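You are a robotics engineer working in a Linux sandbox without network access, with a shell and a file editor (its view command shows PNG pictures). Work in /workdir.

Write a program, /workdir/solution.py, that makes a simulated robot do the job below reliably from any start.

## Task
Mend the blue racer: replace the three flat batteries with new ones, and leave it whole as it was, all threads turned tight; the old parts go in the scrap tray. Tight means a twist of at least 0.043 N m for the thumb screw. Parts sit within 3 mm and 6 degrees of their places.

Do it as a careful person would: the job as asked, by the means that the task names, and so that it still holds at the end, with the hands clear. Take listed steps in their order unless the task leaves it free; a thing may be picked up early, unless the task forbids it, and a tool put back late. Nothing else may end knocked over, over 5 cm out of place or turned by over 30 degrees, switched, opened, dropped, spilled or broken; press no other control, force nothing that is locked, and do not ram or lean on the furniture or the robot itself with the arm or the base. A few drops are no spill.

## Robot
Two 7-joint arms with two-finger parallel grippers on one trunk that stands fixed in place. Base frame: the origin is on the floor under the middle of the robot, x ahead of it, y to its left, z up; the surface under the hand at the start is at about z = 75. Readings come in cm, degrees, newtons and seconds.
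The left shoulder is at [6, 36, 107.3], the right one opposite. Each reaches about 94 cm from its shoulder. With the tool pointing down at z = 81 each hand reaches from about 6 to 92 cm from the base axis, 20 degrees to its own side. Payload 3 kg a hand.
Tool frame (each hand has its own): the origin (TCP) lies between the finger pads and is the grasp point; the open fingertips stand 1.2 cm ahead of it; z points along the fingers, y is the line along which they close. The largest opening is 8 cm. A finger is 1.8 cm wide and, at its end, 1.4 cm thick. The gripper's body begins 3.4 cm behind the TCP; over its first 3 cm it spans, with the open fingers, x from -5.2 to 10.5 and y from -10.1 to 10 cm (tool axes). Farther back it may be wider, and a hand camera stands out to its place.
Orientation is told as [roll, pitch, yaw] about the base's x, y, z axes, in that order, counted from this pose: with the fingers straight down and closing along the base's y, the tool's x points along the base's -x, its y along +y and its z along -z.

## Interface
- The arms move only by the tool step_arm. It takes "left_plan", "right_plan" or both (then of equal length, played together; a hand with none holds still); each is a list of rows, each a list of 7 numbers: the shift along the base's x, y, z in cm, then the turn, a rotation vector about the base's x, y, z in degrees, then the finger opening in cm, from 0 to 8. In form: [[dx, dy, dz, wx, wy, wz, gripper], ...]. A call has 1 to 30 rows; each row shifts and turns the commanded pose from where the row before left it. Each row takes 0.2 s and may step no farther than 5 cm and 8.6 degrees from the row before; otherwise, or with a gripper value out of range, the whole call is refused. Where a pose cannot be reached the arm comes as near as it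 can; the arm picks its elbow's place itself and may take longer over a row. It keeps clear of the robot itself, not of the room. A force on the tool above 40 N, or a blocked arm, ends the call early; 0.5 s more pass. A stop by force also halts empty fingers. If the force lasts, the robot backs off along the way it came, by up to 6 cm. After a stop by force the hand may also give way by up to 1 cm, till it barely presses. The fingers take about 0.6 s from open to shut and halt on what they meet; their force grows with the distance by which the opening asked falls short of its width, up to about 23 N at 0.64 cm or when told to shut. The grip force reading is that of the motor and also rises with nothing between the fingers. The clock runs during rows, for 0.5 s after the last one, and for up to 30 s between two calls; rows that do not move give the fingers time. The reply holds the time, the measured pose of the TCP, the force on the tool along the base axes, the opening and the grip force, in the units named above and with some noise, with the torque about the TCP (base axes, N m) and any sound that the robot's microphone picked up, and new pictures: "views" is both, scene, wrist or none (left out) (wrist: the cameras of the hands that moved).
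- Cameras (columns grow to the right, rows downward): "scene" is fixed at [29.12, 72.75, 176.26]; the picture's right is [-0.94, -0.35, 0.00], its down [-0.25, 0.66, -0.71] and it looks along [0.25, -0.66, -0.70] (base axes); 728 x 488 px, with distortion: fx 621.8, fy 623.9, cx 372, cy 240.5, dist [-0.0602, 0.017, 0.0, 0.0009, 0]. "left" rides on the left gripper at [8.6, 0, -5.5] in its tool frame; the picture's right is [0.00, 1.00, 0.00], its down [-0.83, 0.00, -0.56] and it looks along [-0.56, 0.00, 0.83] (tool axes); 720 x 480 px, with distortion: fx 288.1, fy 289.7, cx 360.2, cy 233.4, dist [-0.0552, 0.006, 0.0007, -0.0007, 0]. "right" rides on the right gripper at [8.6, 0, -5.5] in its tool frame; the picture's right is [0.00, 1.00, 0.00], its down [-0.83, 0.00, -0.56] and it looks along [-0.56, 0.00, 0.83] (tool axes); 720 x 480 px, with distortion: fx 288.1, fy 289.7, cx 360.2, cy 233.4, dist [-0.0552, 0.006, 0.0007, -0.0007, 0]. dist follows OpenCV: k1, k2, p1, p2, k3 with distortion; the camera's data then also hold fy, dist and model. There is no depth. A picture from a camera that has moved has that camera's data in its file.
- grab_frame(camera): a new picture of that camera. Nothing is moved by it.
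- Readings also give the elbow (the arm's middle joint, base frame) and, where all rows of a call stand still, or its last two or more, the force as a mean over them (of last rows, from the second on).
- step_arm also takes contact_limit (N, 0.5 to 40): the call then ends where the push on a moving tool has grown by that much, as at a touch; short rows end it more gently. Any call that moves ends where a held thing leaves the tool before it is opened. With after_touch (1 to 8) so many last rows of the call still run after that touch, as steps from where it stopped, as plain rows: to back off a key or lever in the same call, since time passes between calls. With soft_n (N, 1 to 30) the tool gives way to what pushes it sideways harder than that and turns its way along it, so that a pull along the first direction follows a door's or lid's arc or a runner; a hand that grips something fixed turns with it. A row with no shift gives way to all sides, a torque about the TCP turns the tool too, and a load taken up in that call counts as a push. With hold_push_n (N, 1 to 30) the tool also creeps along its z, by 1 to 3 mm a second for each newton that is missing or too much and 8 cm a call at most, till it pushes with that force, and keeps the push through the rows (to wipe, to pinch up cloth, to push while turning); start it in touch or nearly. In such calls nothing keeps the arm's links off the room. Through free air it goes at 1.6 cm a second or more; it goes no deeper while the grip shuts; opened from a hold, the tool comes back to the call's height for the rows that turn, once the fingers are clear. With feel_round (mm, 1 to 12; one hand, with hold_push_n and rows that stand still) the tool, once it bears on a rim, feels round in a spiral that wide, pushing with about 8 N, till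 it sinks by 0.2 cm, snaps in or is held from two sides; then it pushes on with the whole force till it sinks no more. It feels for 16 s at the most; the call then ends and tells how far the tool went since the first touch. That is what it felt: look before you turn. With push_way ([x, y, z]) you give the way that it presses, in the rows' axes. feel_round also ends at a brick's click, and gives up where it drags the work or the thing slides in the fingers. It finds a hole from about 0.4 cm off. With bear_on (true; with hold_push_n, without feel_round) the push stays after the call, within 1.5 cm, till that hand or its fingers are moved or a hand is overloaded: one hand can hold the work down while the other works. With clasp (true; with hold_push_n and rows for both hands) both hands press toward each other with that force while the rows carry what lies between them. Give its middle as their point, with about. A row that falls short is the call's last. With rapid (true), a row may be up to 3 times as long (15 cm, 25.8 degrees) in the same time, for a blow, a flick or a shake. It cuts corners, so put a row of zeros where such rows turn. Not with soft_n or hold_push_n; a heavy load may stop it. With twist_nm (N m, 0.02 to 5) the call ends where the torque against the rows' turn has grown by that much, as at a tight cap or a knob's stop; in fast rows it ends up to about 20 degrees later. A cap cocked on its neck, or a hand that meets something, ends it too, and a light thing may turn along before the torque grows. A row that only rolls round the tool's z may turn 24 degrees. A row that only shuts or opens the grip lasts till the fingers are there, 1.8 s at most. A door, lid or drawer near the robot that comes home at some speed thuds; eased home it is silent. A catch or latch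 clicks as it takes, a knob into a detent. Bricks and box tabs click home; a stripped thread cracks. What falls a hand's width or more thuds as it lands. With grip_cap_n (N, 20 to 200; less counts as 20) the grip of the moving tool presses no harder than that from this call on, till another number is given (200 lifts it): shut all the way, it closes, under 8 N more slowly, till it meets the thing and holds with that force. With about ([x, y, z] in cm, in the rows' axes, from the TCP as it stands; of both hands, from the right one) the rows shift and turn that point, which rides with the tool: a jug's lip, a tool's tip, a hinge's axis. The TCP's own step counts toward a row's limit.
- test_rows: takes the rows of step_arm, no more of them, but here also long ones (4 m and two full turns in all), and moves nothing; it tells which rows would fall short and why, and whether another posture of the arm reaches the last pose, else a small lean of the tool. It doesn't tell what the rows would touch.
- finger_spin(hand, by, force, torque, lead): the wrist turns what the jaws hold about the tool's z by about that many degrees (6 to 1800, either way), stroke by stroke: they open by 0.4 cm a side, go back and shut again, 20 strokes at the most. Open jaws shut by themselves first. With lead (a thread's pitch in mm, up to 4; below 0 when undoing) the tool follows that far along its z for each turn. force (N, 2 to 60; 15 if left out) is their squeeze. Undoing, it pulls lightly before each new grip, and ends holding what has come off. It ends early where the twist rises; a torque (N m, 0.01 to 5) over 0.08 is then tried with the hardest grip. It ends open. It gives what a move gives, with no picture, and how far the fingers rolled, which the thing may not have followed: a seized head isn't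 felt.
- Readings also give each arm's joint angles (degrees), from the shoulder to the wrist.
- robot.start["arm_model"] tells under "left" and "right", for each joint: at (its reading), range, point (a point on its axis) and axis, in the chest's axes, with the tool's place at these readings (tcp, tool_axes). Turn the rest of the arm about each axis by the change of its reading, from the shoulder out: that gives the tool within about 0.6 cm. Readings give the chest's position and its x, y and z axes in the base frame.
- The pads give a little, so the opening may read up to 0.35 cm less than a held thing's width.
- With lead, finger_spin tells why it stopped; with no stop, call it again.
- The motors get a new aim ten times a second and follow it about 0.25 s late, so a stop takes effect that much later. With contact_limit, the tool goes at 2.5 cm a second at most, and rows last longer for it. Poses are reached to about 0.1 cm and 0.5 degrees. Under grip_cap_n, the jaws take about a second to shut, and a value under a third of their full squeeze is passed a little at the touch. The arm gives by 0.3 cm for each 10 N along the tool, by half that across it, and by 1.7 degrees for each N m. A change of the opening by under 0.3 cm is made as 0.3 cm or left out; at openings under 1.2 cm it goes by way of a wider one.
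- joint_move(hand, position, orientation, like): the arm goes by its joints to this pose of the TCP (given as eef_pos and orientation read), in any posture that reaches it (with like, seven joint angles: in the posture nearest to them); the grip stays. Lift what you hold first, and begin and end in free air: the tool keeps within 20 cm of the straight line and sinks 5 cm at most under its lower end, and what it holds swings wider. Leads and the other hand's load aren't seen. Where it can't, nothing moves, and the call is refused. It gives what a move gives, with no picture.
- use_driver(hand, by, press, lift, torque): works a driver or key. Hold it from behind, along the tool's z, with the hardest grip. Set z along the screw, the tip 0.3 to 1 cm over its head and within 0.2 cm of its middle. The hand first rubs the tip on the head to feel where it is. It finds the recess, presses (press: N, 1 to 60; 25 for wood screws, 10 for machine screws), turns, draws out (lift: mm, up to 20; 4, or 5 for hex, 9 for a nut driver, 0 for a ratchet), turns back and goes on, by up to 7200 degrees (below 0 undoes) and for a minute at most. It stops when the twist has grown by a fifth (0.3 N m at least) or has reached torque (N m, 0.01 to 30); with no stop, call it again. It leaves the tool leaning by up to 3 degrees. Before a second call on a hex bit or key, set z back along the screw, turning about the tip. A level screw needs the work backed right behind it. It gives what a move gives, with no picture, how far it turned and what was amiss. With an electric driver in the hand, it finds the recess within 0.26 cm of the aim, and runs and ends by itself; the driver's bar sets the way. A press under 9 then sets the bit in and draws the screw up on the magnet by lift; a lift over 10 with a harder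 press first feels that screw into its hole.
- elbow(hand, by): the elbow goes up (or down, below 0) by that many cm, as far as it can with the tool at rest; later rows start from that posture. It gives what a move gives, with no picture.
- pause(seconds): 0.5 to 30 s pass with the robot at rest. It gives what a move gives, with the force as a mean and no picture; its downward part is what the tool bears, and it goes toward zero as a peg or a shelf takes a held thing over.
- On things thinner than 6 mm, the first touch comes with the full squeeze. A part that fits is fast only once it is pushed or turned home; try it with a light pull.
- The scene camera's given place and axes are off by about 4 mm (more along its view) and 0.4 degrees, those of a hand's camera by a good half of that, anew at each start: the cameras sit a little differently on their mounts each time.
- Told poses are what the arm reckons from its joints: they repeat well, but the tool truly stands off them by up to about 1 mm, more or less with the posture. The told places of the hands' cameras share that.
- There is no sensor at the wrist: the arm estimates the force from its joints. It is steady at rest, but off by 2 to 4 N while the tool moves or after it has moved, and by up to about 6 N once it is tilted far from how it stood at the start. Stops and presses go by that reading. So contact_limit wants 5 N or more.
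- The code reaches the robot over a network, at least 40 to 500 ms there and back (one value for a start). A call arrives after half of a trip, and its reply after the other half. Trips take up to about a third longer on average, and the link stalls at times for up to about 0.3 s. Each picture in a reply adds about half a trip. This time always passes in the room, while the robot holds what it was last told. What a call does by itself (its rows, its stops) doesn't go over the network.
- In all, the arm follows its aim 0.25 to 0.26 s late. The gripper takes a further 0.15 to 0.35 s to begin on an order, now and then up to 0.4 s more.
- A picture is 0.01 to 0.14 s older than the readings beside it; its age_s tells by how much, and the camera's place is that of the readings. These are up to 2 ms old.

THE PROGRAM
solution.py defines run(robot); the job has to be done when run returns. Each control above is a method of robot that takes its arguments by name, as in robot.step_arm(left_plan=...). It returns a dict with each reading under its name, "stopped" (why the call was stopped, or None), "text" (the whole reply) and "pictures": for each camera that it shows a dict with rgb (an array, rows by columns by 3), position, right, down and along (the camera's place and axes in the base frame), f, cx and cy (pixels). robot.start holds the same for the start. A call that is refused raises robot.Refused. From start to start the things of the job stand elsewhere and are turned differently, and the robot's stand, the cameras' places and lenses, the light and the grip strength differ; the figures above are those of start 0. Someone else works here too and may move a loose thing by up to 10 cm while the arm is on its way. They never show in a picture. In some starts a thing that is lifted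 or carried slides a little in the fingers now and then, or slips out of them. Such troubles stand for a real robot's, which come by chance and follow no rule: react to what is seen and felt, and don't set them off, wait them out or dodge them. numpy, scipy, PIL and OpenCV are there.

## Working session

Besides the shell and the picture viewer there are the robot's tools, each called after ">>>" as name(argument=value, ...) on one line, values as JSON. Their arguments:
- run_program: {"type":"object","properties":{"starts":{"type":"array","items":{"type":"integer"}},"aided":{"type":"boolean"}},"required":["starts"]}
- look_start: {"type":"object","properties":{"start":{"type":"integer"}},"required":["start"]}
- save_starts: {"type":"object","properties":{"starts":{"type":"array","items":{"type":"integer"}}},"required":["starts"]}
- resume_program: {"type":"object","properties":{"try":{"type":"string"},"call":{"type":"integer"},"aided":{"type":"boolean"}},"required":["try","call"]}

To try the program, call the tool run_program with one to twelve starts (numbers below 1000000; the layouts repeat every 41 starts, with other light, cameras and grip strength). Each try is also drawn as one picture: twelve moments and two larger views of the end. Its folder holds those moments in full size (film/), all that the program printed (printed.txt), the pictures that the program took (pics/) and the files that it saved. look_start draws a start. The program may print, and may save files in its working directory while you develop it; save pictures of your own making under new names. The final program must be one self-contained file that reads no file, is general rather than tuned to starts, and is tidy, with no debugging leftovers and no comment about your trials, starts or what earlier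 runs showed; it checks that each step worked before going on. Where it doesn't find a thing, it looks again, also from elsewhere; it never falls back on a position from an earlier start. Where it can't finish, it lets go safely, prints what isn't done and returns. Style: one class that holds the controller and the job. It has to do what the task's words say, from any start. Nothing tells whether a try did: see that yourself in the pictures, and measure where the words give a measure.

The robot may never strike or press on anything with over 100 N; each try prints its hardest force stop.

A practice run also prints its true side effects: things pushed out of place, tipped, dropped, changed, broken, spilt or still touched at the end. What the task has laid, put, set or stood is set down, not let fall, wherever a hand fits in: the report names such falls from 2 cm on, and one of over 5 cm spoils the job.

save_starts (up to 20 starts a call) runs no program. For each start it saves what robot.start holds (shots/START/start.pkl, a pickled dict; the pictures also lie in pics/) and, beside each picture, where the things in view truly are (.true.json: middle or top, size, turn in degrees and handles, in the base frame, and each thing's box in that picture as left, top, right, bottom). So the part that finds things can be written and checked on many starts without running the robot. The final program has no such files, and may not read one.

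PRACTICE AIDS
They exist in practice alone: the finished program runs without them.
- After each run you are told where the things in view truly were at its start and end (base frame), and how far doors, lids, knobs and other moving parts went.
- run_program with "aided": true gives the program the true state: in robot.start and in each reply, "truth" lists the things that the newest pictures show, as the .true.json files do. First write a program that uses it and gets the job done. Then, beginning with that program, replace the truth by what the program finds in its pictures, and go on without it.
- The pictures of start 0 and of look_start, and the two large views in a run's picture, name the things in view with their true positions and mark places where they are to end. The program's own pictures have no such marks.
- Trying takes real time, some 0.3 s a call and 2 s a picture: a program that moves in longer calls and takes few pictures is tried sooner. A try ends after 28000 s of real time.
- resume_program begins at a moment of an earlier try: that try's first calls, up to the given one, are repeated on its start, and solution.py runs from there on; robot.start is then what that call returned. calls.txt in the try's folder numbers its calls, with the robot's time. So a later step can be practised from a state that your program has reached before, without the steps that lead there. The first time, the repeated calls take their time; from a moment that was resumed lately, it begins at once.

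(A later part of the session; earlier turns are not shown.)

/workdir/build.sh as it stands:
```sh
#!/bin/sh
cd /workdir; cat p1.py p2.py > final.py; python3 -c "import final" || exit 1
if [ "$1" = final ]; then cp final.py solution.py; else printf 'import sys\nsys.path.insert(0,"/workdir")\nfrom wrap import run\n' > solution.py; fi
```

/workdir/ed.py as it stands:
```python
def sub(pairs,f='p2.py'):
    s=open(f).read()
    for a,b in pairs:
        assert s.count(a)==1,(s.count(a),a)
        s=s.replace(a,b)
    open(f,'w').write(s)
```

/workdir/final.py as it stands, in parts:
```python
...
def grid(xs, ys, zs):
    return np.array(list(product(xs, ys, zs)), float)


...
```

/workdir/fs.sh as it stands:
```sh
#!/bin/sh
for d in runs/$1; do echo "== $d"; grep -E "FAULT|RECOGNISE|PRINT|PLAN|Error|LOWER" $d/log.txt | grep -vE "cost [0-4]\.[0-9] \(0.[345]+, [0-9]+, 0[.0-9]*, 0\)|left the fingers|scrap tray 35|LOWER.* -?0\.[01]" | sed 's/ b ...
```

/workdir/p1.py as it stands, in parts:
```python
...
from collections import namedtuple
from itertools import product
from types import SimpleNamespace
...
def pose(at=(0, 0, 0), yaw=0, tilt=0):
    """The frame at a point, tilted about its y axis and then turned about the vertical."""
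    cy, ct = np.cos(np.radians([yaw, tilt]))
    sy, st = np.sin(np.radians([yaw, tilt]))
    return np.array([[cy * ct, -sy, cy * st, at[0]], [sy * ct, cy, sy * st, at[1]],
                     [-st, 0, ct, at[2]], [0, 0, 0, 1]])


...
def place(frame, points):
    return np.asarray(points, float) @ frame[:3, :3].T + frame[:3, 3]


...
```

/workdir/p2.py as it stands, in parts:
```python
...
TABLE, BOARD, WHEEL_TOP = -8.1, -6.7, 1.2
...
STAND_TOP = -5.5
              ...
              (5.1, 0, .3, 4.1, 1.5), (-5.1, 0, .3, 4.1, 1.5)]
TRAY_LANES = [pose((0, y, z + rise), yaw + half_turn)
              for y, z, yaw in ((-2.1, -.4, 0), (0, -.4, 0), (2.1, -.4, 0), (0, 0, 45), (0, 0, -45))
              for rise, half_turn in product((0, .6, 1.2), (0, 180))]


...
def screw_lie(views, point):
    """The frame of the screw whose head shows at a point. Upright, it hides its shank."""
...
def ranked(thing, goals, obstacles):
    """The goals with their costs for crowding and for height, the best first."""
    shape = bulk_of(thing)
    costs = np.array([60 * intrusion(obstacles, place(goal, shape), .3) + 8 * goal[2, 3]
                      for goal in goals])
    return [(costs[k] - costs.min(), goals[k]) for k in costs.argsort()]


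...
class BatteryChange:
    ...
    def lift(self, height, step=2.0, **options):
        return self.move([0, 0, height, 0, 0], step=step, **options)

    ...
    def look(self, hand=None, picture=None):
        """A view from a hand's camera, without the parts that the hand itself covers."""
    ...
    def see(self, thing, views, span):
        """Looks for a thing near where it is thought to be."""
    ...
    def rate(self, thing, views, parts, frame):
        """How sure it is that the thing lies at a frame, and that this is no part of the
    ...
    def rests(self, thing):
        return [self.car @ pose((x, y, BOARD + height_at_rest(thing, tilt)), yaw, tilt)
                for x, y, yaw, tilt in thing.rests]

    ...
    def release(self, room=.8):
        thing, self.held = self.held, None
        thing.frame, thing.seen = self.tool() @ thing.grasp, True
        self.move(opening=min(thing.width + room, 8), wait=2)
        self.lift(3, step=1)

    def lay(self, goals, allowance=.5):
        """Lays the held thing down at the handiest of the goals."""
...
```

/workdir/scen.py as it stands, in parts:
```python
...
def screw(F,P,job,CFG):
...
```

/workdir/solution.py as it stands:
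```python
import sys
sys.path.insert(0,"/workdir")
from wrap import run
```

```bash
cd /workdir && grep -vE " fit |SEE|PIC" runs/040_start20/log.txt | awk '/c41[0-9] /,/c433 /' | cut -c1-190 | head -32; grep -vE " fit |SEE|PIC" runs/040_start0/log.txt | awk '/c24[4-9] /,/c254 /' | cut -c1-190 | head; ls runs/040_start20/film | head -20
```

```text
c411 901.6 r travel<look_round<look_over [76.3, -14.65, 93.13] [0.1, -0.1, 20.0] Fz 0.9 Mz 0.09 w 8.02 j [5, 15, 2]  
c413 904.9 r travel<look_round<look_over [76.35, -14.6, 93.16] [0.2, -0.3, 100.3] Fz 0.1 Mz 0.03 w 8.02 j [-2, 27, -72]  
c415 908.1 r travel<look_round<look_over [76.27, -14.58, 93.13] [0.3, -0.1, 179.8] Fz 0.8 Mz 0.08 w 8.02 j [-10, 39, -147]  
   RECOGNISE the thumb screw 19 0.70 [-21, -3, -6, -90, 170] err [-0.07, 0.5, 0.63] TRUE [[-22, -3, -6]]
   PLAN the thumb screw right [76.34, -14.33, 78.48, 120.0, 40.0] cost 16.3 (0.15, 0, 0, 0)
c417 929.1 r travel<reach_for<take [76.29, -14.37, 89.04] [0.0, 40.0, 120.0] Fz 1.2 Mz 0.36 w 2.89 j [15, 13, -64]  
c419 933.6 r descend<reach_for<take [76.57, -14.59, 81.33] [-0.5, 39.4, 119.9] Fz -0.3 Mz 0.39 w 2.89 j [16, 11, -60] stopped in row 18 (right hand): the force on the tool change 
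PRINT c419 the hand met something on its way
c420 935.1 r clear_hand [76.56, -14.56, 81.31] [-0.5, 39.5, 119.9] Fz -0.6 Mz 0.34 w 3.69 j [16, 11, -60]  
c421 937.5 r clear_hand [76.54, -14.58, 89.16] [-0.5, 39.4, 119.9] Fz -1.0 Mz 0.13 w 3.69 j [15, 12, -64]  
   PLAN the thumb screw right [76.67, -14.4, 78.48, 90.0, 40.0] cost 16.4 (0.15, 0, 0, 0)
c422 943.9 r travel<reach_for<take [76.62, -14.42, 88.99] [-0.1, 40.3, 90.0] Fz 1.4 Mz 0.21 w 2.81 j [21, 9, -54]  
c424 948.2 r descend<reach_for<take [76.7, -14.42, 81.79] [-0.1, 40.1, 90.1] Fz 1.2 Mz 0.2 w 2.81 j [22, 8, -52] stopped in row 17 (right hand): the force on the tool change 
PRINT c424 the hand met something on its way
c425 949.5 r clear_hand [76.65, -14.46, 81.72] [-0.1, 39.9, 90.0] Fz 2.6 Mz 0.18 w 3.61 j [22, 8, -52]  
c426 951.9 r clear_hand [76.57, -14.46, 89.16] [-0.1, 40.2, 90.1] Fz -1.0 Mz 0.14 w 3.61 j [22, 8, -54]  
   PLAN the thumb screw left [76.54, -14.37, 78.48, -240.0, 44.0] cost 17.8 (0.15, 0, 0, 0)
c427 959.0 r park<use<reach_for [76.62, -14.47, 96.94] [-0.1, 40.2, 90.1] Fz 0.3 Mz 0.16 w 3.61 j [22, 8, -58]  
c428 962.6 r park<use<reach_for [47.9, -47.02, 107.95] [0.2, 0.2, -0.5] Fz -1.4 Mz 0.03 w 3.61 j [-12, -2, -13]  
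c429 966.9 l travel<reach_for<take [62.72, 15.36, 98.23] [0.2, 22.7, -123.5] Fz -0.1 Mz 0.07 w 2.77 j [16, 9, -78]  
c430 970.9 l travel<reach_for<take [76.51, -14.33, 88.99] [0.3, 43.9, 119.8] Fz -1.3 Mz -0.17 w 2.77 j [2, 52, -194]  
c432 975.3 l descend<reach_for<take [76.61, -14.55, 81.83] [-0.1, 43.3, 119.5] Fz -0.6 Mz -0.18 w 2.77 j [6, 50, -198] stopped in row 18 (left hand): the force on the tool changed 
PRINT c432 the hand met something on its way
c433 976.5 l clear_hand [76.63, -14.53, 81.84] [0.0, 43.5, 119.6] Fz -1.1 Mz -0.24 w 3.57 j [6, 50, -198]  
c245 589.1 r descend<reach_for<take [63.66, -20.75, 80.76] [0.2, 44.1, 150.1] Fz 1.3 Mz -0.06 w 2.91 j [28, -10, -41]  
c247 591.1 r settle<reach_for<take [63.45, -20.85, 79.96] [0.2, 44.0, 150.1] Fz 1.4 Mz -0.18 w 2.91 j [28, -10, -40]  
c248 592.3 r settle<reach_for<take [63.56, -20.83, 80.0] [0.2, 44.0, 150.1] Fz 1.5 Mz -0.21 w 2.91 j [28, -10, -40]  
c249 593.6 r settle<reach_for<take [63.57, -20.83, 80.0] [0.2, 44.0, 150.1] Fz 1.5 Mz -0.21 w 2.91 j [28, -10, -40]  
c250 594.9 r settle<reach_for<take [63.43, -20.75, 79.88] [0.2, 44.1, 150.1] Fz -0.4 Mz -0.14 w 2.91 j [28, -10, -40]  
c251 597.6 r reach_for<take<stand_screw [63.44, -20.77, 78.58] [0.2, 44.0, 150.1] Fz 2.7 Mz -0.14 w 2.91 j [29, -12, -38] stopped in row 9 (right hand): the force on the tool changed 
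c252 599.0 r reach_for<take<stand_screw [63.45, -20.77, 78.73] [0.2, 44.0, 150.1] Fz 1.9 Mz -0.14 w 2.91 j [29, -12, -38]  
c253 601.1 r close_on<pick<take [63.45, -20.74, 78.78] [0.1, 44.1, 150.1] Fz 4.4 Mz -0.18 w 0.87 j [29, -12, -38]  
PRINT c253 the fingers have missed the thumb screw
c254 602.5 r clear_hand [63.45, -20.73, 78.7] [0.1, 44.1, 150.1] Fz 1.5 Mz -0.12 w 1.67 j [29, -12, -38]  
00_0s.png
01_40s.png
02_102s.png
03_149s.png
04_236s.png
05_333s.png
06_591s.png
07_825s.png
08_1031s.png
09_1215s.png
10_1504s.png
11_1700s.png
```

```bash
cd /workdir && python3 - <<'E'
from ed import sub
sub([("""             grid((2.8, 4, 5.25), (-1.6, 0, 1.6), [3.4]),
""","""             grid((2.8, 4), (-1.6, 0, 1.6), [3.4]),
             grid([5.25], (-1.6, 0, 1.6), np.linspace(3.4, 16, 12)),
             grid([3.5], (-9, -6.5, -4, 4, 6.5, 9), (7.5, 9)),
"""),
("""        screw.frame = self.car @ goals[0]
        if not self.see(screw, [self.look()], .3):
            screw.seen = False
            raise RuntimeError("the screw has not stayed in its stand")
""","""        screw.frame, views = self.car @ goals[0], [self.look()]
        if not self.see(screw, views, .3) or screw_lie(views, screw.frame[:3, 3])[2, 2] < .9:
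            screw.seen = False
            raise RuntimeError("the screw does not stand in its stand")
"""),
("""            best.frame = screw_lie(masked, best.frame[:3, 3])
            best.score = self.rate(thing, masked, thing.looks[0], best.frame)
""","""            best.frame = screw_lie(masked, best.frame[:3, 3])
            best.score = self.rate(thing, masked, thing.looks[0], best.frame)
            if best.frame[2, 2] < -.9:
                gaps = self.car[2, 3] + np.array([TABLE, BOARD, STAND_TOP, 0]) + .425 - best.frame[2, 3]
                best.frame[2, 3] += min(gaps, key=abs) * (abs(gaps).min() < .55)
"""),
("""        if self.held:
            try:
                self.lay(self.rests(self.held))
            except RuntimeError as trouble:
                print(trouble)
        if self.held:
            self.lift(-15, step=.3, contact_limit=6)
            self.release()
""","""        thing = self.held
        if thing:
            try:
                self.lay(self.rests(thing))
            except RuntimeError as trouble:
                print(trouble)
            if self.held:
                self.lift(-15, step=.3, contact_limit=6)
                self.release()
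            thing.seen = False
"""),
])
E
./build.sh; python3 t8.py | cut -c1-200; sed -i 's/"seed":1/"seed":2/' cfg.json
```

```text
63.3 12 r1b0.5 r0b0.33@-21 | r18b-0.37(-0,0.0,-135) T1.8 r13b-0.37(-0,1.2,45) r22b-0.37(-2,0.8,0) T2.6 | l2b0.4t4/0 l0b0.4 l0b0.4 | r1b0.33@0 r0b0.5
63.3 -8 r0b0.5 r0b0.33@-21 | r12b-0.37 r13b-0.37 r15b-0.37t0/-24 | r1b0.4t4/0 r0b0.4 r0b0.4 | r0b0.33@0 r0b0.5
63.3 -3 r0b0.5 r0b0.33@-21 | r13b-0.37 r13b-0.37 r15b-0.37t0/24 | r1b0.4t4/0 r0b0.4 r0b0.4 | r0b0.33@0 r0b0.5
63.3 2 r1b0.5 r0b0.33@-21 | r13b-0.37 r13b-0.37 r15b-0.37t0/24 | r1b0.4t4/0 r0b0.4 r0b0.4 | r0b0.33@0 r0b0.5
63.3 7 r1b0.5 r0b0.33@-21 | r13b-0.37 r13b-0.37t0/4 r15b-0.37t0/24 | l8b0.4t4/0 l0b0.4 l0b0.4 | r1b0.33@0 r0b0.5
63.3 12 r1b0.5 r0b0.33@-21 | l13b-0.37 l12b-0.37 l15b-0.37t0/-24 | l1b0.4t4/0 l0b0.4 l0b0.4 | r1b0.33@0 r0b0.5
73.3 -8 r0b0.5 r1b0.33@-21 | r13b-0.37 r13b-0.37 r15b-0.37t0/-24 | r1b0.4t4/0 r0b0.4 r0b0.4 | r1b0.33@0 r0b0.5
73.3 -3 r0b0.5 r1b0.33@-21 | r13b-0.37 r13b-0.37t0/-2 r15b-0.37t0/-24 | r1b0.4t4/0 r0b0.4 r0b0.4 | r1b0.33@0 r0b0.5
73.3 2 r1b0.5 r1b0.33@-21 | l14b-0.37 l12b-0.37 l15b-0.37t0/-24 | r2b0.4t4/0 r0b0.4 r0b0.4 | r1b0.33@0 r0b0.5
73.3 7 r1b0.5 r1b0.33@-21 | l13b-0.37 T1.3 l12b-0.37 l15b-0.37t0/-24 | l1b0.4t4/0 l0b0.4 l1b0.4 | r2b0.33@0 r0b0.5
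73.3 12 l1b0.5 l1b0.33@21 | l12b-0.37 l12b-0.37 l15b-0.37t0/-24 | l1b0.4t4/0 l0b0.4 l0b0.4 | l1b0.33@0 l1b0.5
78.3 -8 r0b0.5 r1b0.33@-21 | r13b-0.37 r13b-0.37t0/-4 r15b-0.37t0/-24 | r1b0.4t4/0 r0b0.4 r1b0.4 | r1b0.33@0 r0b0.5
78.3 -3 r0b0.5 r1b0.33@-21 | r14b-0.37t0/-12 r15b-0.37t0/-16 r16b-0.37t-2/-24 | r1b0.4t4/0 r0b0.4 r1b0.4t0/-2 | r1b0.33@0 r0b0.5
78.3 2 r1b0.5 l2b0.33@21 | l13b-0.37t-8/0 l13b-0.37 l15b-0.37t0/-24 | r4b0.4t4/-12 r1b0.4t0/-2 r3b0.4t0/-16 | l2b0.33@0 r1b0.5
78.3 7 l9b0.15 l1b0.33@21 | l13b-0.37 l13b-0.37 l15b-0.37t0/-24 | l2b0.4t4/0 l1b0.4t-4/0 l2b0.4t-16/0 | l1b0.33@0 l9b0.15
78.3 12 l1b0.5 l1b0.33@21 | l13b-0.37 l13b-0.37 l15b-0.37t0/-24 | l1b0.4t4/0 l1b0.4 l1b0.4 | l1b0.33@0 l1b0.5
```

```bash
cd /workdir && python3 - <<'E'
from ed import sub
sub([("""TRAY_LANES = [pose((0, y, z + rise), yaw + half_turn)
              for y, z, yaw in ((-2.1, -.4, 0), (0, -.4, 0), (2.1, -.4, 0), (0, 0, 45), (0, 0, -45))
              for rise, half_turn in product((0, .6, 1.2), (0, 180))]
""","""TRAY_LANES = [pose((0, y, z), yaw) for y, z, yaw in chain(
    product((-2.6, -.87, .87, 2.6), (-.4, .2, .8), (0, 180)),
    product([0], (0, .6, 1.2), range(45, 360, 90)))]
"""),
("place(goal, shape), .3) + 8","place(goal, shape), .2) + 8")])
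sub([("from itertools import product","from itertools import chain, product")],f='p1.py')
E
./build.sh; sed -i 's/(f"({g\[1\]:.0f},{g\[2\]:.1f},{g\[3\]:.0f})" if .flat. in th.name and (g\[2\]>-.3 or abs(np.sin(np.radians(g\[3\])))>.1)/(f"({g[1]:.1f},{g[2]:.1f},{g[3]:.0f})" if "flat" in th.name/' t8.py; python3 t8.py | cut -d'|' -f2 | sed 's/b-0.37//g'
```

```text
 r18(-0.0,0.0,-135) T2.3 r22(-2.6,0.8,0) T1.9 r53t0/12(2.6,0.8,0) T1.9 
 r12(-2.6,-0.4,-0) r13(-0.9,-0.4,180) r13t0/-8(0.9,-0.4,180) 
 r13(-2.6,-0.4,-0) r13(-0.9,-0.4,-0) r13t0/8(0.9,-0.4,-0) 
 r13(-2.6,-0.4,-0) r13(-0.9,-0.4,-0) r13t0/8(0.9,-0.4,-0) 
 r13(-2.6,-0.4,-0) r13t0/2(-0.9,-0.4,-0) r14t0/8(0.9,-0.4,-0) 
 l13(-0.9,-0.4,-0) l12(-2.6,-0.4,-0) l13t0/-8(0.9,-0.4,-0) 
 r13(-2.6,-0.4,180) r13(-0.9,-0.4,180) r14t0/-8(0.9,-0.4,180) 
 r13(-2.6,-0.4,180) r13(-0.9,-0.4,180) r14t0/-8(0.9,-0.4,180) 
 l14(-0.9,-0.4,-0) l13(-2.6,-0.4,-0) l13t0/-8(0.9,-0.4,-0) 
 l13(-0.9,-0.4,-0) T1.6 l12(-2.6,-0.4,-0) l13t0/-8(0.9,-0.4,-0) 
 l12(-0.9,-0.4,-0) l12(-2.6,-0.4,-0) l13t0/-8(0.9,-0.4,-0) 
 r13(-2.6,-0.4,180) r13t0/-2(-0.9,-0.4,180) r14t0/-8(0.9,-0.4,180) 
 r15t0/-16(-0.9,-0.4,180) l15t-12/0(-2.6,-0.4,-0) l14t-8/-8(0.9,-0.4,-0) 
 l13t-8/0(-0.9,-0.4,-0) l13(-2.6,-0.4,-0) l13t0/-8(0.9,-0.4,-0) 
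 l13(-0.9,-0.4,-0) l13(-2.6,-0.4,-0) l13t0/-8(0.9,-0.4,-0) 
 l13(-0.9,-0.4,-0) l13(-2.6,-0.4,-0) l13t0/-8(0.9,-0.4,-0) 
```

```bash
cd /workdir && mv cfg.json cfg_screw.json
```

```text
(no output)
```

>>> run_program(starts=[10,28,29,30,31,32,33,34,35,36], aided=true)

```text
start 10: the program ran to its end; ended at 906 s after 495 calls; force stops 0; side effects: none; picture: runs/041_start10/film.png
truly, at the start (base frame, cm): fresh battery middle [54.3, -4.7, 77.7], turned -90.0 degrees; fresh battery middle [54.3, -8.5, 77.7], turned -90.0 degrees; fresh battery middle [54.3, -12.3, 77.7], turned -90.0 degrees; cell cover middle [63.3, 11.1, 83.6], turned -90.0 degrees; thumb screw middle [63.3, 6.1, 83.5], turned -90.0 degrees; rally scrap top [50.1, 8.6, 76.8], turned -168.0 degrees; blue racer middle [63.3, 11.8, 80.5], turned -90.0 degrees; scrap tray middle [50.1, 8.6, 77.9], turned -168.0 degrees; battery job board middle [60.5, 12.0, 78.6], turned -90.0 degrees; blue racer leaflet middle [86.3, -8.8, 88.3], turned -91.0 degrees; screwdriver middle [79.2, 36.3, 75.8], turned -70.0 degrees
truly, at the end (base frame, cm): cell cover middle [63.3, 11.0, 83.6], turned -90.0 degrees; thumb screw middle [63.3, 6.1, 83.5], turned -43.0 degrees; flat battery middle [49.5, 11.6, 77.5], turned -70.0 degrees; flat battery middle [52.8, 7.3, 77.5], turned -40.0 degrees; flat battery middle [50.2, 8.7, 77.5], turned 147.0 degrees
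truly, parts that move: test button slides from 0 (shut) to 3 (open) mm: -0 at the start, -0 to -0 on the way, -0 at the end; tester spring slides from 0 (shut) to 3 (open) mm: -0 at the start, -0 to -0 on the way, -0 at the end; tester needle turns from 0 (shut) to 85 (open) degrees: 0 at the start, 0 to 0 on the way, 0 at the end; green box lid turns from 0 (shut) to 115 (open) degrees: -0 at the start, -0 to -0 on the way, -0 at the end; charger switch slides from 0 (shut) to 14 (open) mm: 0 at the start, 0 to 0 on the way, 0 at the end
c493 The racer is mended.
t 906.2 MB 239

start 28: the program ran to its end; ended at 946 s after 503 calls; force stops 0; side effects: none; picture: runs/041_start28/film.png
truly, at the start (base frame, cm): fresh battery middle [64.3, -14.7, 77.7], turned -90.0 degrees; fresh battery middle [64.3, -18.5, 77.7], turned -90.0 degrees; fresh battery middle [64.3, -22.3, 77.7], turned -90.0 degrees; cell cover middle [73.3, 1.1, 83.6], turned -90.0 degrees; thumb screw middle [73.3, -3.9, 83.5], turned -90.0 degrees; rally scrap top [65.5, 22.7, 76.8], turned -90.0 degrees; scrap tray middle [65.5, 22.7, 77.9], turned -90.0 degrees; blue racer middle [73.3, 1.8, 80.5], turned -90.0 degrees; battery job board middle [70.5, 2.0, 78.6], turned -90.0 degrees
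truly, at the end (base frame, cm): fresh battery middle [73.4, 4.3, 83.0], turned -90.0 degrees; fresh battery middle [73.4, -0.6, 83.0], turned -90.0 degrees; cell cover middle [73.4, 1.0, 83.6], turned -90.0 degrees; thumb screw middle [73.4, -4.0, 83.5], turned -12.0 degrees; flat battery middle [67.4, 22.6, 77.5], turned -1.0 degrees; flat battery middle [62.9, 22.7, 77.5], turned 180.0 degrees; flat battery middle [64.5, 22.7, 77.5], turned 0.0 degrees; rally scrap top [65.5, 22.7, 76.8], turned -90.0 degrees; scrap tray middle [65.5, 22.7, 77.9], turned -90.0 degrees
truly, parts that move: test button slides from 0 (shut) to 3 (open) mm: -0 at the start, -0 to -0 on the way, -0 at the end; tester spring slides from 0 (shut) to 3 (open) mm: -0 at the start, -0 to -0 on the way, -0 at the end; tester needle turns from 0 (shut) to 85 (open) degrees: 0 at the start, 0 to 0 on the way, 0 at the end; charger switch slides from 0 (shut) to 14 (open) mm: 0 at the start, 0 to 0 on the way, 0 at the end; green box lid turns from 0 (shut) to 115 (open) degrees: -0 at the start, -0 to -0 on the way, -0 at the end
c138 the thumb screw left the fingers
c501 The racer is mended.
t 946.4 MB 284

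start 29: the program ran to its end; ended at 1087 s after 522 calls; force stops 0; side effects: none; picture: runs/041_start29/film.png
truly, at the start (base frame, cm): fresh battery middle [64.3, -9.7, 77.7], turned -90.0 degrees; fresh battery middle [64.3, -13.5, 77.7], turned -90.0 degrees; fresh battery middle [64.3, -17.3, 77.7], turned -90.0 degrees; cell cover middle [73.3, 6.1, 83.6], turned -90.0 degrees; thumb screw middle [73.3, 1.1, 83.5], turned -90.0 degrees; rally scrap top [65.5, 27.7, 76.8], turned -90.0 degrees; scrap tray middle [65.5, 27.7, 77.9], turned -90.0 degrees; blue racer middle [73.3, 6.8, 80.5], turned -90.0 degrees; battery job board middle [70.5, 7.0, 78.6], turned -90.0 degrees
truly, at the end (base frame, cm): cell cover middle [73.3, 6.1, 83.6], turned -90.0 degrees; thumb screw middle [73.3, 1.1, 83.5], turned -44.0 degrees; flat battery middle [62.8, 27.6, 77.5], turned 179.0 degrees; flat battery middle [67.1, 27.6, 77.5], turned 180.0 degrees; flat battery middle [64.4, 27.6, 77.5], turned 2.0 degrees; rally scrap top [65.6, 27.6, 76.8], turned -90.0 degrees; scrap tray middle [65.6, 27.6, 77.9], turned -90.0 degrees
truly, parts that move: test button slides from 0 (shut) to 3 (open) mm: -0 at the start, -0 to -0 on the way, -0 at the end; tester spring slides from 0 (shut) to 3 (open) mm: -0 at the start, -0 to -0 on the way, -0 at the end; tester needle turns from 0 (shut) to 85 (open) degrees: 0 at the start, 0 to 0 on the way, 0 at the end; charger switch slides from 0 (shut) to 14 (open) mm: 0 at the start, 0 to 0 on the way, 0 at the end; green box lid turns from 0 (shut) to 115 (open) degrees: -0 at the start, -0 to -0 on the way, -0 at the end; front charger spring slides from 0 (shut) to 3 (open) mm: -0 at the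 start, -0 to -0 on the way, -0 at the end
c520 The racer is mended.
t 1086.7 MB 242

start 30: the program ran to its end; ended at 1030 s after 501 calls; force stops 0; side effects: none; picture: runs/041_start30/film.png
truly, at the start (base frame, cm): fresh battery middle [69.3, -14.7, 77.7], turned -90.0 degrees; fresh battery middle [69.3, -18.5, 77.7], turned -90.0 degrees; fresh battery middle [69.3, -22.3, 77.7], turned -90.0 degrees; cell cover middle [78.3, 1.1, 83.6], turned -90.0 degrees; thumb screw middle [78.3, -3.9, 83.5], turned -90.0 degrees; rally scrap top [70.5, 22.7, 76.8], turned -90.0 degrees; scrap tray middle [70.5, 22.7, 77.9], turned -90.0 degrees; blue racer middle [78.3, 1.8, 80.5], turned -90.0 degrees; battery job board middle [75.5, 2.0, 78.6], turned -90.0 degrees
truly, at the end (base frame, cm): cell cover middle [78.3, 1.1, 83.6], turned -90.0 degrees; thumb screw middle [78.2, -3.9, 83.5], turned -38.0 degrees; flat battery middle [67.7, 22.6, 77.5], turned 0.0 degrees; flat battery middle [72.1, 22.7, 77.5], turned -180.0 degrees; flat battery middle [69.4, 22.7, 77.5], turned 2.0 degrees; rally scrap top [70.5, 22.7, 76.8], turned -90.0 degrees
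truly, parts that move: test button slides from 0 (shut) to 3 (open) mm: -0 at the start, -0 to -0 on the way, -0 at the end; tester spring slides from 0 (shut) to 3 (open) mm: -0 at the start, -0 to -0 on the way, -0 at the end; tester needle turns from 0 (shut) to 85 (open) degrees: 0 at the start, 0 to 0 on the way, 0 at the end; charger switch slides from 0 (shut) to 14 (open) mm: 0 at the start, 0 to 0 on the way, 0 at the end; green box lid turns from 0 (shut) to 115 (open) degrees: -0 at the start, -0 to -0 on the way, -0 at the end
c499 The racer is mended.
t 1030.3 MB 238

start 31: the program ran to its end; ended at 1012 s after 527 calls; force stops 0; side effects: none; picture: runs/041_start31/film.png
truly, at the start (base frame, cm): fresh battery middle [59.3, -9.7, 77.7], turned -90.0 degrees; fresh battery middle [59.3, -13.5, 77.7], turned -90.0 degrees; fresh battery middle [59.3, -17.3, 77.7], turned -90.0 degrees; cell cover middle [68.3, 6.1, 83.6], turned -90.0 degrees; thumb screw middle [68.3, 1.1, 83.5], turned -90.0 degrees; rally scrap top [60.5, 27.7, 76.8], turned -90.0 degrees; scrap tray middle [60.5, 27.7, 77.9], turned -90.0 degrees; blue racer middle [68.3, 6.8, 80.5], turned -90.0 degrees; battery job board middle [65.5, 7.0, 78.6], turned -90.0 degrees; blue racer leaflet middle [92.6, -15.1, 88.3], turned -89.0 degrees; screwdriver middle [84.2, 31.3, 75.8], turned -70.0 degrees
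truly, at the end (base frame, cm): cell cover middle [68.3, 6.0, 83.6], turned -91.0 degrees; thumb screw middle [68.2, 1.1, 83.5], turned -48.0 degrees; flat battery middle [61.6, 27.6, 77.5], turned 0.0 degrees; flat battery middle [58.1, 27.6, 77.5], turned 180.0 degrees; flat battery middle [59.6, 27.7, 77.5], turned 2.0 degrees; rally scrap top [60.6, 27.6, 76.8], turned -90.0 degrees; scrap tray middle [60.6, 27.6, 77.9], turned -90.0 degrees
truly, parts that move: test button slides from 0 (shut) to 3 (open) mm: -0 at the start, -0 to -0 on the way, -0 at the end; tester spring slides from 0 (shut) to 3 (open) mm: -0 at the start, -0 to -0 on the way, -0 at the end; tester needle turns from 0 (shut) to 85 (open) degrees: 0 at the start, 0 to 0 on the way, 0 at the end; charger switch slides from 0 (shut) to 14 (open) mm: 0 at the start, 0 to 0 on the way, 0 at the end; green box lid turns from 0 (shut) to 115 (open) degrees: -0 at the start, -0 to -0 on the way, -0 at the end
c30 the racer is not where it seemed to be
c525 The racer is mended.
t 1012.0 MB 237

start 32: the program ran to its end; ended at 1001 s after 490 calls; force stops 0; side effects: none; picture: runs/041_start32/film.png
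truly, at the start (base frame, cm): fresh battery middle [59.3, -19.7, 77.7], turned -90.0 degrees; fresh battery middle [59.3, -23.5, 77.7], turned -90.0 degrees; fresh battery middle [59.3, -27.3, 77.7], turned -90.0 degrees; cell cover middle [68.3, -3.9, 83.6], turned -90.0 degrees; thumb screw middle [68.3, -8.9, 83.5], turned -90.0 degrees; rally scrap top [60.5, 17.7, 76.8], turned -90.0 degrees; scrap tray middle [60.5, 17.7, 77.9], turned -90.0 degrees; blue racer middle [68.3, -3.2, 80.5], turned -90.0 degrees; battery job board middle [65.5, -3.0, 78.6], turned -90.0 degrees
truly, at the end (base frame, cm): cell cover middle [68.3, -4.0, 83.6], turned -90.0 degrees; thumb screw middle [68.3, -8.9, 83.5], turned -48.0 degrees; rally scrap top [60.5, 17.7, 76.8], turned -90.0 degrees; scrap tray middle [60.5, 17.7, 77.9], turned -90.0 degrees
truly, parts that move: test button slides from 0 (shut) to 3 (open) mm: -0 at the start, -0 to -0 on the way, -0 at the end; tester spring slides from 0 (shut) to 3 (open) mm: -0 at the start, -0 to -0 on the way, -0 at the end; tester needle turns from 0 (shut) to 85 (open) degrees: 0 at the start, 0 to 0 on the way, 0 at the end; charger switch slides from 0 (shut) to 14 (open) mm: 0 at the start, 0 to 0 on the way, 0 at the end; green box lid turns from 0 (shut) to 115 (open) degrees: -0 at the start, -0 to -0 on the way, -0 at the end
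c488 The racer is mended.
t 1001.1 MB 238

start 33: the program ran to its end; ended at 1012 s after 525 calls; force stops 0; side effects: none; picture: runs/041_start33/film.png
truly, at the start (base frame, cm): fresh battery middle [54.3, -9.7, 77.7], turned -90.0 degrees; fresh battery middle [54.3, -13.5, 77.7], turned -90.0 degrees; fresh battery middle [54.3, -17.3, 77.7], turned -90.0 degrees; cell cover middle [63.3, 6.1, 83.6], turned -90.0 degrees; thumb screw middle [63.3, 1.1, 83.5], turned -90.0 degrees; rally scrap top [55.5, 27.7, 76.8], turned -90.0 degrees; blue racer middle [63.3, 6.8, 80.5], turned -90.0 degrees; scrap tray middle [55.5, 27.7, 77.9], turned -90.0 degrees; battery job board middle [60.5, 7.0, 78.6], turned -90.0 degrees; screwdriver middle [79.2, 31.3, 75.8], turned -70.0 degrees; test button middle [85.0, 17.0, 77.0], slid to -0.0 (shut 0.0, open 0.3); battery tester middle [89.0, 17.0, 76.5], turned -90.0 degrees
truly, at the end (base frame, cm): cell cover middle [63.3, 6.0, 83.6], turned -90.0 degrees; thumb screw middle [63.3, 1.0, 83.5], turned -82.0 degrees; flat battery middle [56.3, 27.7, 77.5], turned 0.0 degrees; flat battery middle [54.9, 27.7, 77.5], turned -180.0 degrees; flat battery middle [52.8, 27.8, 77.5], turned 1.0 degrees; scrap tray middle [55.5, 27.7, 77.9], turned -90.0 degrees
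truly, parts that move: test button slides from 0 (shut) to 3 (open) mm: -0 at the start, -0 to -0 on the way, -0 at the end; tester spring slides from 0 (shut) to 3 (open) mm: -0 at the start, -0 to -0 on the way, -0 at the end; tester needle turns from 0 (shut) to 85 (open) degrees: 0 at the start, 0 to 0 on the way, 0 at the end; charger switch slides from 0 (shut) to 14 (open) mm: 0 at the start, 0 to 0 on the way, 0 at the end; green box lid turns from 0 (shut) to 115 (open) degrees: -0 at the start, -0 to -0 on the way, -0 at the end
c523 The racer is mended.
t 1011.5 MB 242

start 34: the program ran to its end; ended at 972 s after 479 calls; force stops 0; side effects: none; picture: runs/041_start34/film.png
truly, at the start (base frame, cm): fresh battery middle [64.3, -19.7, 77.7], turned -90.0 degrees; fresh battery middle [64.3, -23.5, 77.7], turned -90.0 degrees; fresh battery middle [64.3, -27.3, 77.7], turned -90.0 degrees; cell cover middle [73.3, -3.9, 83.6], turned -90.0 degrees; thumb screw middle [73.3, -8.9, 83.5], turned -90.0 degrees; rally scrap top [65.5, 17.7, 76.8], turned -90.0 degrees; scrap tray middle [65.5, 17.7, 77.9], turned -90.0 degrees; blue racer middle [73.3, -3.2, 80.5], turned -90.0 degrees; battery job board middle [70.5, -3.0, 78.6], turned -90.0 degrees; screwdriver middle [89.2, 21.3, 75.8], turned -70.0 degrees
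truly, at the end (base frame, cm): cell cover middle [73.3, -3.9, 83.6], turned -91.0 degrees; thumb screw middle [73.2, -8.9, 83.5], turned -49.0 degrees; flat battery middle [66.1, 17.9, 77.5], turned -179.0 degrees; flat battery middle [64.6, 17.9, 77.5], turned 0.0 degrees; flat battery middle [63.1, 17.9, 77.5], turned -179.0 degrees; rally scrap top [65.6, 17.8, 76.8], turned -90.0 degrees
truly, parts that move: test button slides from 0 (shut) to 3 (open) mm: -0 at the start, -0 to -0 on the way, -0 at the end; tester spring slides from 0 (shut) to 3 (open) mm: -0 at the start, -0 to -0 on the way, -0 at the end; tester needle turns from 0 (shut) to 85 (open) degrees: 0 at the start, 0 to 0 on the way, 0 at the end; charger switch slides from 0 (shut) to 14 (open) mm: 0 at the start, 0 to 0 on the way, 0 at the end; green box lid turns from 0 (shut) to 115 (open) degrees: -0 at the start, -0 to -0 on the way, -0 at the end
c477 The racer is mended.
t 972.0 MB 241

start 35: the program ran to its end; ended at 939 s after 498 calls; force stops 0; side effects: none; picture: runs/041_start35/film.png
truly, at the start (base frame, cm): fresh battery middle [69.3, -14.7, 77.7], turned -90.0 degrees; fresh battery middle [69.3, -18.5, 77.7], turned -90.0 degrees; fresh battery middle [69.3, -22.3, 77.7], turned -90.0 degrees; cell cover middle [78.3, 1.1, 83.6], turned -90.0 degrees; thumb screw middle [78.3, -3.9, 83.5], turned -90.0 degrees; rally scrap top [70.5, 22.7, 76.8], turned -90.0 degrees; scrap tray middle [70.5, 22.7, 77.9], turned -90.0 degrees; blue racer middle [78.3, 1.8, 80.5], turned -90.0 degrees; battery job board middle [75.5, 2.0, 78.6], turned -90.0 degrees; blue racer leaflet middle [100.0, -20.2, 88.3], turned -92.0 degrees
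truly, at the end (base frame, cm): cell cover middle [78.4, 1.0, 83.6], turned -90.0 degrees; thumb screw middle [78.4, -3.9, 83.5], turned -46.0 degrees
truly, parts that move: test button slides from 0 (shut) to 3 (open) mm: -0 at the start, -0 to -0 on the way, -0 at the end; tester spring slides from 0 (shut) to 3 (open) mm: -0 at the start, -0 to -0 on the way, -0 at the end; tester needle turns from 0 (shut) to 85 (open) degrees: 0 at the start, 0 to 0 on the way, 0 at the end; charger switch slides from 0 (shut) to 14 (open) mm: 0 at the start, 0 to 0 on the way, 0 at the end; green box lid turns from 0 (shut) to 115 (open) degrees: -0 at the start, -0 to -0 on the way, -0 at the end
c496 The racer is mended.
t 939.1 MB 239

start 36: the program ran to its end; ended at 1121 s after 557 calls; force stops 0; side effects: none; picture: runs/041_start36/film.png
truly, at the start (base frame, cm): fresh battery middle [69.3, -19.7, 77.7], turned -90.0 degrees; fresh battery middle [69.3, -23.5, 77.7], turned -90.0 degrees; fresh battery middle [69.3, -27.3, 77.7], turned -90.0 degrees; cell cover middle [78.3, -3.9, 83.6], turned -90.0 degrees; thumb screw middle [78.3, -8.9, 83.5], turned -90.0 degrees; rally scrap top [70.5, 17.7, 76.8], turned -90.0 degrees; scrap tray middle [70.5, 17.7, 77.9], turned -90.0 degrees; blue racer middle [78.3, -3.2, 80.5], turned -90.0 degrees
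truly, at the end (base frame, cm): fresh battery middle [78.3, -0.6, 83.0], turned -90.0 degrees; fresh battery middle [78.3, -5.6, 83.0], turned -90.0 degrees; cell cover middle [78.3, -4.0, 83.6], turned -90.0 degrees; thumb screw middle [78.3, -8.9, 83.5], turned -23.0 degrees; flat battery middle [71.4, 17.8, 77.5], turned -1.0 degrees; flat battery middle [68.4, 17.9, 77.5], turned -180.0 degrees; flat battery middle [69.9, 17.7, 77.5], turned -178.0 degrees; rally scrap top [70.6, 17.8, 76.8], turned -91.0 degrees
truly, parts that move: test button slides from 0 (shut) to 3 (open) mm: -0 at the start, -0 to -0 on the way, -0 at the end; tester spring slides from 0 (shut) to 3 (open) mm: -0 at the start, -0 to -0 on the way, -0 at the end; tester needle turns from 0 (shut) to 85 (open) degrees: 0 at the start, 0 to 0 on the way, 0 at the end; charger switch slides from 0 (shut) to 14 (open) mm: 0 at the start, 0 to 0 on the way, 0 at the end; green box lid turns from 0 (shut) to 115 (open) degrees: -0 at the start, -0 to -0 on the way, -0 at the end
c236 the fingers have missed a flat battery
c297 a flat battery left the fingers
c555 The racer is mended.
t 1120.8 MB 330
```

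```bash
cd /workdir; cat > chk.py <<'E'
import sys,glob,re
for d in sorted(glob.glob('runs/'+sys.argv[1])):
    L=open(d+'/log.txt').read();by={}
    for kind in ('flat','new'):
        got={}
        for m in re.finditer(r"SEE a %s battery \w+ \[([^\]]*)\] err \(\[([^\]]*)\], ([-\d.]+), (\d+)\)"%kind,L):
            p=[float(x) for x in m[1].split(',')]
            if abs(p[2]-83)<.3 and max(abs(float(x)) for x in m[2].split(','))<.7: got[round((p[1]+13)/2.5)]=round(float(m[3])/90)
        by[kind]=[got[k] for k in sorted(got)]
    tw=re.findall(r"tighten.*twist[^\n]*",L)
    print(d[5:],by['flat'],by['new'],'SAME' if by['flat']==by['new'] else 'DIFF',re.findall(r'HEAD (\S+)',L),re.findall(r'LOWER a new battery (\S+)',L),len(re.findall('RECOG',L))-1)
E
python3 chk.py '0[34][19]_*'; ./fs.sh '041_start[23][136689]' 12; grep -A1 "tighten" runs/041_start36/log.txt | grep -i twist | cut -c1-330
```

```text
031_start1 [-1, 1, -1] [-1, 1] DIFF ['1.36', '1.86'] ['-0.01', '-0.02'] 7
031_start13 [-1] [] DIFF ['1.35', '1.74'] [] 3
031_start2 [-1, 1, -1] [-1, 1, -1] SAME ['1.35', '1.79', '1.45', '1.36'] ['-0.04', '-0.03', '-0.0'] 9
031_start7 [-1, 1, -1] [0, 1] DIFF ['1.37', '1.79'] ['-0.02'] 10
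039_start14 [-1, 1, -1] [-1, 1, -1] SAME ['1.39', '1.78', '1.45', '1.38'] ['-0.33', '-0.14', '-0.08'] 0
039_start18 [-1, 1, -1] [-1, 1, -1] SAME ['1.37', '1.78', '1.46', '1.35'] ['0.05', '-0.07', '-0.04'] 0
039_start20 [-1, 1, -1] [-1, 1, -1] SAME ['1.39', '1.8', '1.47', '1.38'] ['-0.25', '-0.07', '-0.01'] 0
039_start21 [-1, 1, -1] [-1, 1, -1] SAME ['1.36', '1.76', '1.44', '1.36'] ['-0.34', '-0.14', '-0.06'] 0
039_start22 [-1, 1, -1] [-1, 1, -1] SAME ['1.38', '1.8'] ['-0.04', '-0.04', '-0.11'] 1
039_start25 [-1, 1, -1] [-1, 1, -1] SAME ['1.36', '1.77', '1.45', '1.38'] ['-0.06', '-0.08', '0.05'] 0
039_start27 [-1, 1, -1] [-1, 1, -1] SAME ['1.35', '1.73', '1.43', '1.33'] ['-0.2', '-0.15', '-0.09'] 0
039_start6 [-1, 1, -1] [-1, 1, -1] SAME ['1.37', '1.75', '1.42', '1.36'] ['-0.12', '-0.21', '-0.07'] 0
041_start10 [-1, 1, -1] [-1, 1, -1] SAME ['1.33', '1.77', '1.44', '1.38'] ['-0.19', '-0.04', '-0.11'] 0
041_start28 [-1, 1, -1] [-1, 1, -1] SAME ['1.35', '1.76', '1.41', '1.33'] ['-0.17', '-0.06', '-0.12'] 1
041_start29 [-1, 1, -1] [-1, 1, -1] SAME ['1.36', '1.8', '1.46', '1.36'] ['-0.15', '-0.07', '-0.13'] 0
041_start30 [-1, 1, -1] [-1, 1, -1] SAME ['1.37', '1.77', '1.44', '1.35'] ['0.11', '-0.02', '0.01'] 0
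041_start31 [-1, 1, -1] [-1, 1, -1] SAME ['1.35', '1.77', '1.43', '1.33'] ['-0.19', '-0.13', '-0.19'] 0
041_start32 [-1, 1, -1] [-1, 1, -1] SAME ['1.34', '1.76', '1.41', '1.35'] ['-0.06', '-0.18', '-0.15'] 0
041_start33 [-1, 1, -1] [-1, 1, -1] SAME ['1.37', '1.77', '1.46', '1.36'] ['-0.15', '-0.13', '-0.01'] 0
041_start34 [-1, 1, -1] [-1, 1, -1] SAME ['1.35', '1.76', '1.45', '1.36'] ['-0.08', '-0.08', '-0.22'] 0
041_start35 [-1, 1, -1] [-1, 1, -1] SAME ['1.36', '1.75', '1.43', '1.35'] ['-0.4', '-0.14', '0.05'] 0
041_start36 [-1, 1, -1] [-1, 1, -1] SAME ['1.37', '1.77', '1.46', '1.37'] ['-0.06', '-0.13', '0.02'] 2
== runs/041_start28
 REC 19 0.98 [-10,11,-5,-90,-1] err [-0.0,-0.0,0.0]
 PLAN flat left [73.2,-0.5,84.5,-90.0,0.0] cost 13.5 (-0.3,90,0,0)
 PLAN flat left [73.2,1.9,84.5,-90.0,0.0] cost 12.5 (-0.3,90,0,0)
 PLAN flat left [73.2,4.4,84.5,-90.0,0.0] cost 13.7 (-0.3,90,0,0)
 LOWER flat 0.22
c501 The racer is mended.
== runs/041_start29
 PLAN flat left [73.2,4.5,84.5,-89.9,0.0] cost 13.5 (-0.3,90,0,0)
 PLAN flat left [73.2,7.0,84.5,-89.9,0.0] cost 13.3 (-0.3,90,0,0)
 PLAN flat left [73.2,9.5,84.5,-89.9,0.0] cost 12.4 (-0.3,90,0,0)
c520 The racer is mended.
== runs/041_start31
c30 racer is not where it seemed to be
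 PLAN flat left [68.1,4.4,84.6,-90.0,0.0] cost 13.4 (-0.3,90,0,0)
 PLAN flat left [68.1,6.9,84.6,-90.0,0.0] cost 12.4 (-0.3,90,0,0)
 PLAN flat left [68.1,9.4,84.6,-90.0,0.0] cost 13.5 (-0.3,90,0,0)
c525 The racer is mended.
== runs/041_start33
 PLAN flat right [63.2,4.4,84.6,89.9,0.0] cost 12.7 (-0.3,90,0,0)
 PLAN flat right [63.2,6.9,84.6,89.9,0.0] cost 13.0 (-0.3,90,0,0)
 PLAN flat right [63.2,9.4,84.6,89.9,0.0] cost 16.8 (-0.3,90,0,0)
 LOWER 0.26
c523 The racer is mended.
== runs/041_start36
 PLAN flat right [78.2,-5.4,84.5,89.9,0.0] cost 14.6 (-0.3,90,0,0)
 PLAN flat left [78.2,-2.6,84.5,-90.0,-12.0] cost 14.8 (-0.3,90,0,0)
c236 fingers have missed flat
 REC flat 19 0.89 [0,1,0,90,0] err [0.1,0.0,0.0]
 PLAN flat right [77.6,-3.0,84.6,89.9,0.0] cost 16.9 (-0.3,90,0,0)
 PLAN flat right [78.2,-0.5,84.5,89.9,-2.0] cost 15.6 (-0.3,90,0,0)
 REC flat 19 0.84 [2,0,0,-90,1] err [-0.0,0.0,0.0]
 PLAN flat left [78.3,-0.3,84.6,-90.0,-8.0] cost 17.5 (-0.3,90,0,0)
c555 The racer is mended.
c544 1086.5 r tighten [78.32, -8.89, 85.4] [0.2, 0.2, 54.0] Fz 1.1 Mz 0.05 w 2.5 j [10, 16, -27] the twist at the wrist rose to the torque asked for ['fingers rolled: 410.0', 'strokes: 5', 'stopped: the twist at the wrist rose to the torque asked for']
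c549 1105.1 r tighten [78.35, -8.78, 85.45] [0.3, 0.0, 78.3] Fz 0.7 Mz 0.03 w 2.5 j [9, 19, -50] the twist at the wrist rose to the torque asked for ['fingers rolled: 32.0', 'strokes: 2', 'stopped: the twist at the wrist rose to the torque asked for']
```

```bash
cd /workdir && f(){ grep -vE " fit |PIC" runs/$1/log.txt | awk "/^c$2 /,/^c$3 /" | sed 's/Mz.* w / w /; s/ j \[[^]]*\]//' | cut -c1-170; }; f 041_start28 131 138; f 041_start36 226 236;  f 041_start36 288 297; grep -B3 "PRINT c30" runs/041_start31/log.txt | cut -c1-150
```

```text
c131 276.5 r settle<reach_for<take [73.26, -4.15, 85.06] [0.3, -0.1, 89.9] Fz 1.7  w 2.89  
c132 278.4 r close_on<pick<take [73.26, -4.16, 85.07] [0.3, -0.2, 89.9] Fz 1.7  w 1.5  
   GRASP the thumb screw [0.26, -0.0, -0.7, -0.0, 0.02] err ([-0.04, 0.0, -0.1], -18.0, 0)
c134 280.2 r pick<take<stand_screw [73.27, -4.13, 86.73] [0.3, -0.2, 89.9] Fz 0.6  w 1.5  
c135 281.2 r carry<travel<insert [73.28, -4.14, 87.13] [0.3, -0.2, 89.9] Fz 1.5  w 1.5  
c136 283.9 r carry<travel<insert [61.84, -8.74, 87.24] [0.3, -0.1, 45.1] Fz 1.3  w 1.5  
   GRASP the thumb screw [0.26, -0.0, -0.7, -0.0, 0.07] err ([-0.08, -0.05, -0.04], -63.0, 0)
   CAR True [73.2, 1.95, 83.05, 89.96, 0.0]
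c138 287.0 r descend<insert<stand_screw [61.78, -8.69, 81.44] [0.3, -0.1, 44.6] Fz 2.0  w 0.0 stopped in row 13 (right hand): the held thing left the tool 
c226 456.5 l settle<reach_for<take [78.15, -2.65, 84.62] [-0.3, -12.0, -90.0] Fz 0.3  w 6.2  
c227 457.6 l settle<reach_for<take [78.15, -2.76, 84.51] [-0.3, -12.0, -90.0] Fz -0.8  w 6.2  
c228 458.7 l settle<reach_for<take [78.2, -2.65, 84.66] [-0.3, -12.0, -90.0] Fz -1.0  w 6.2  
c229 460.3 l touch<lift_out<pick [78.26, -2.64, 84.47] [-0.2, -12.0, -90.0] Fz 0.4  w 6.2 stopped in row 5 (left hand): the force on the tool changed  
c230 461.2 l lift_out<pick<take [78.24, -2.65, 84.47] [-0.2, -12.0, -90.0] Fz 0.1  w 6.2  
c231 462.3 l settle<lift_out<pick [78.24, -2.65, 84.72] [-0.3, -12.0, -90.0] Fz -1.6  w 6.2  
c232 463.4 l settle<lift_out<pick [78.16, -2.61, 84.74] [-0.3, -12.0, -90.0] Fz -0.6  w 6.2  
c233 464.4 l settle<lift_out<pick [78.16, -2.76, 84.68] [-0.3, -12.0, -90.0] Fz -1.0  w 6.2  
c234 465.5 l settle<lift_out<pick [78.22, -2.65, 84.82] [-0.3, -12.0, -90.0] Fz -0.2  w 6.2  
c235 470.0 l lift_out<pick<take [78.26, -2.64, 84.85] [-0.4, -11.8, -90.0] Fz 1.7  w 0.0  
c236 471.3 l close_on<lift_out<pick [78.26, -2.64, 84.85] [-0.4, -11.8, -90.0] Fz 1.7  w 0.0  
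c288 570.8 r settle<reach_for<take [78.16, -0.58, 86.07] [-0.3, -1.8, 89.5] Fz 0.2  w 6.2  
c289 571.9 r settle<reach_for<take [78.2, -0.49, 86.11] [-0.3, -1.8, 89.5] Fz -0.3  w 6.2  
c290 574.5 r reach_for<take<scrap [78.22, -0.53, 84.59] [-0.3, -1.8, 89.5] Fz 3.0  w 6.2 stopped in row 9 (right hand): the force on the tool changed 
c291 575.6 r reach_for<take<scrap [78.24, -0.52, 84.66] [-0.3, -1.8, 89.5] Fz 2.2  w 6.2  
c292 577.5 r touch<lift_out<pick [78.18, -0.51, 84.58] [-0.2, -1.8, 89.5] Fz 3.0  w 6.2 stopped in row 6 (right hand): the force on the tool changed 
c293 578.4 r lift_out<pick<take [78.21, -0.52, 84.58] [-0.2, -1.8, 89.5] Fz 2.6  w 6.2  
c294 579.5 r settle<lift_out<pick [78.23, -0.54, 84.76] [-0.3, -1.8, 89.5] Fz 1.4  w 6.2  
c295 582.0 r lift_out<pick<take [77.97, -0.4, 84.84] [0.1, -1.8, 89.7] Fz 3.9  w 4.8  
c296 583.3 r close_on<lift_out<pick [77.97, -0.4, 84.84] [0.1, -1.8, 89.7] Fz 4.0  w 4.8  
c297 585.0 r lift_out<pick<take [77.68, -0.18, 85.62] [0.7, -2.0, 89.9] Fz 3.2  w 2.89 stopped in row 4 (right hand): the held thing left the tool; 
c29 57.2 l touch<calibrate<survey [55.32, -2.21, 78.84] [-0.2, 0.0, 0.0] Fz 1.0 Mz -0.03 w 0.0 j [25, 12, 46] stopped in row 8 (left hand): the force 
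c30 58.4 l calibrate<survey [55.36, -2.17, 82.89] [-0.2, 0.0, 0.0] Fz 0.0 Mz -0.01 w 0.0 j [24, 13, 45]  
     fit calibrate<survey [4, 5, 6, 7, 8] m 0.16 d [0.13, -0.12, -0.0, -0.64, -0.0]
PRINT c30 the racer is not where it seemed to be
```

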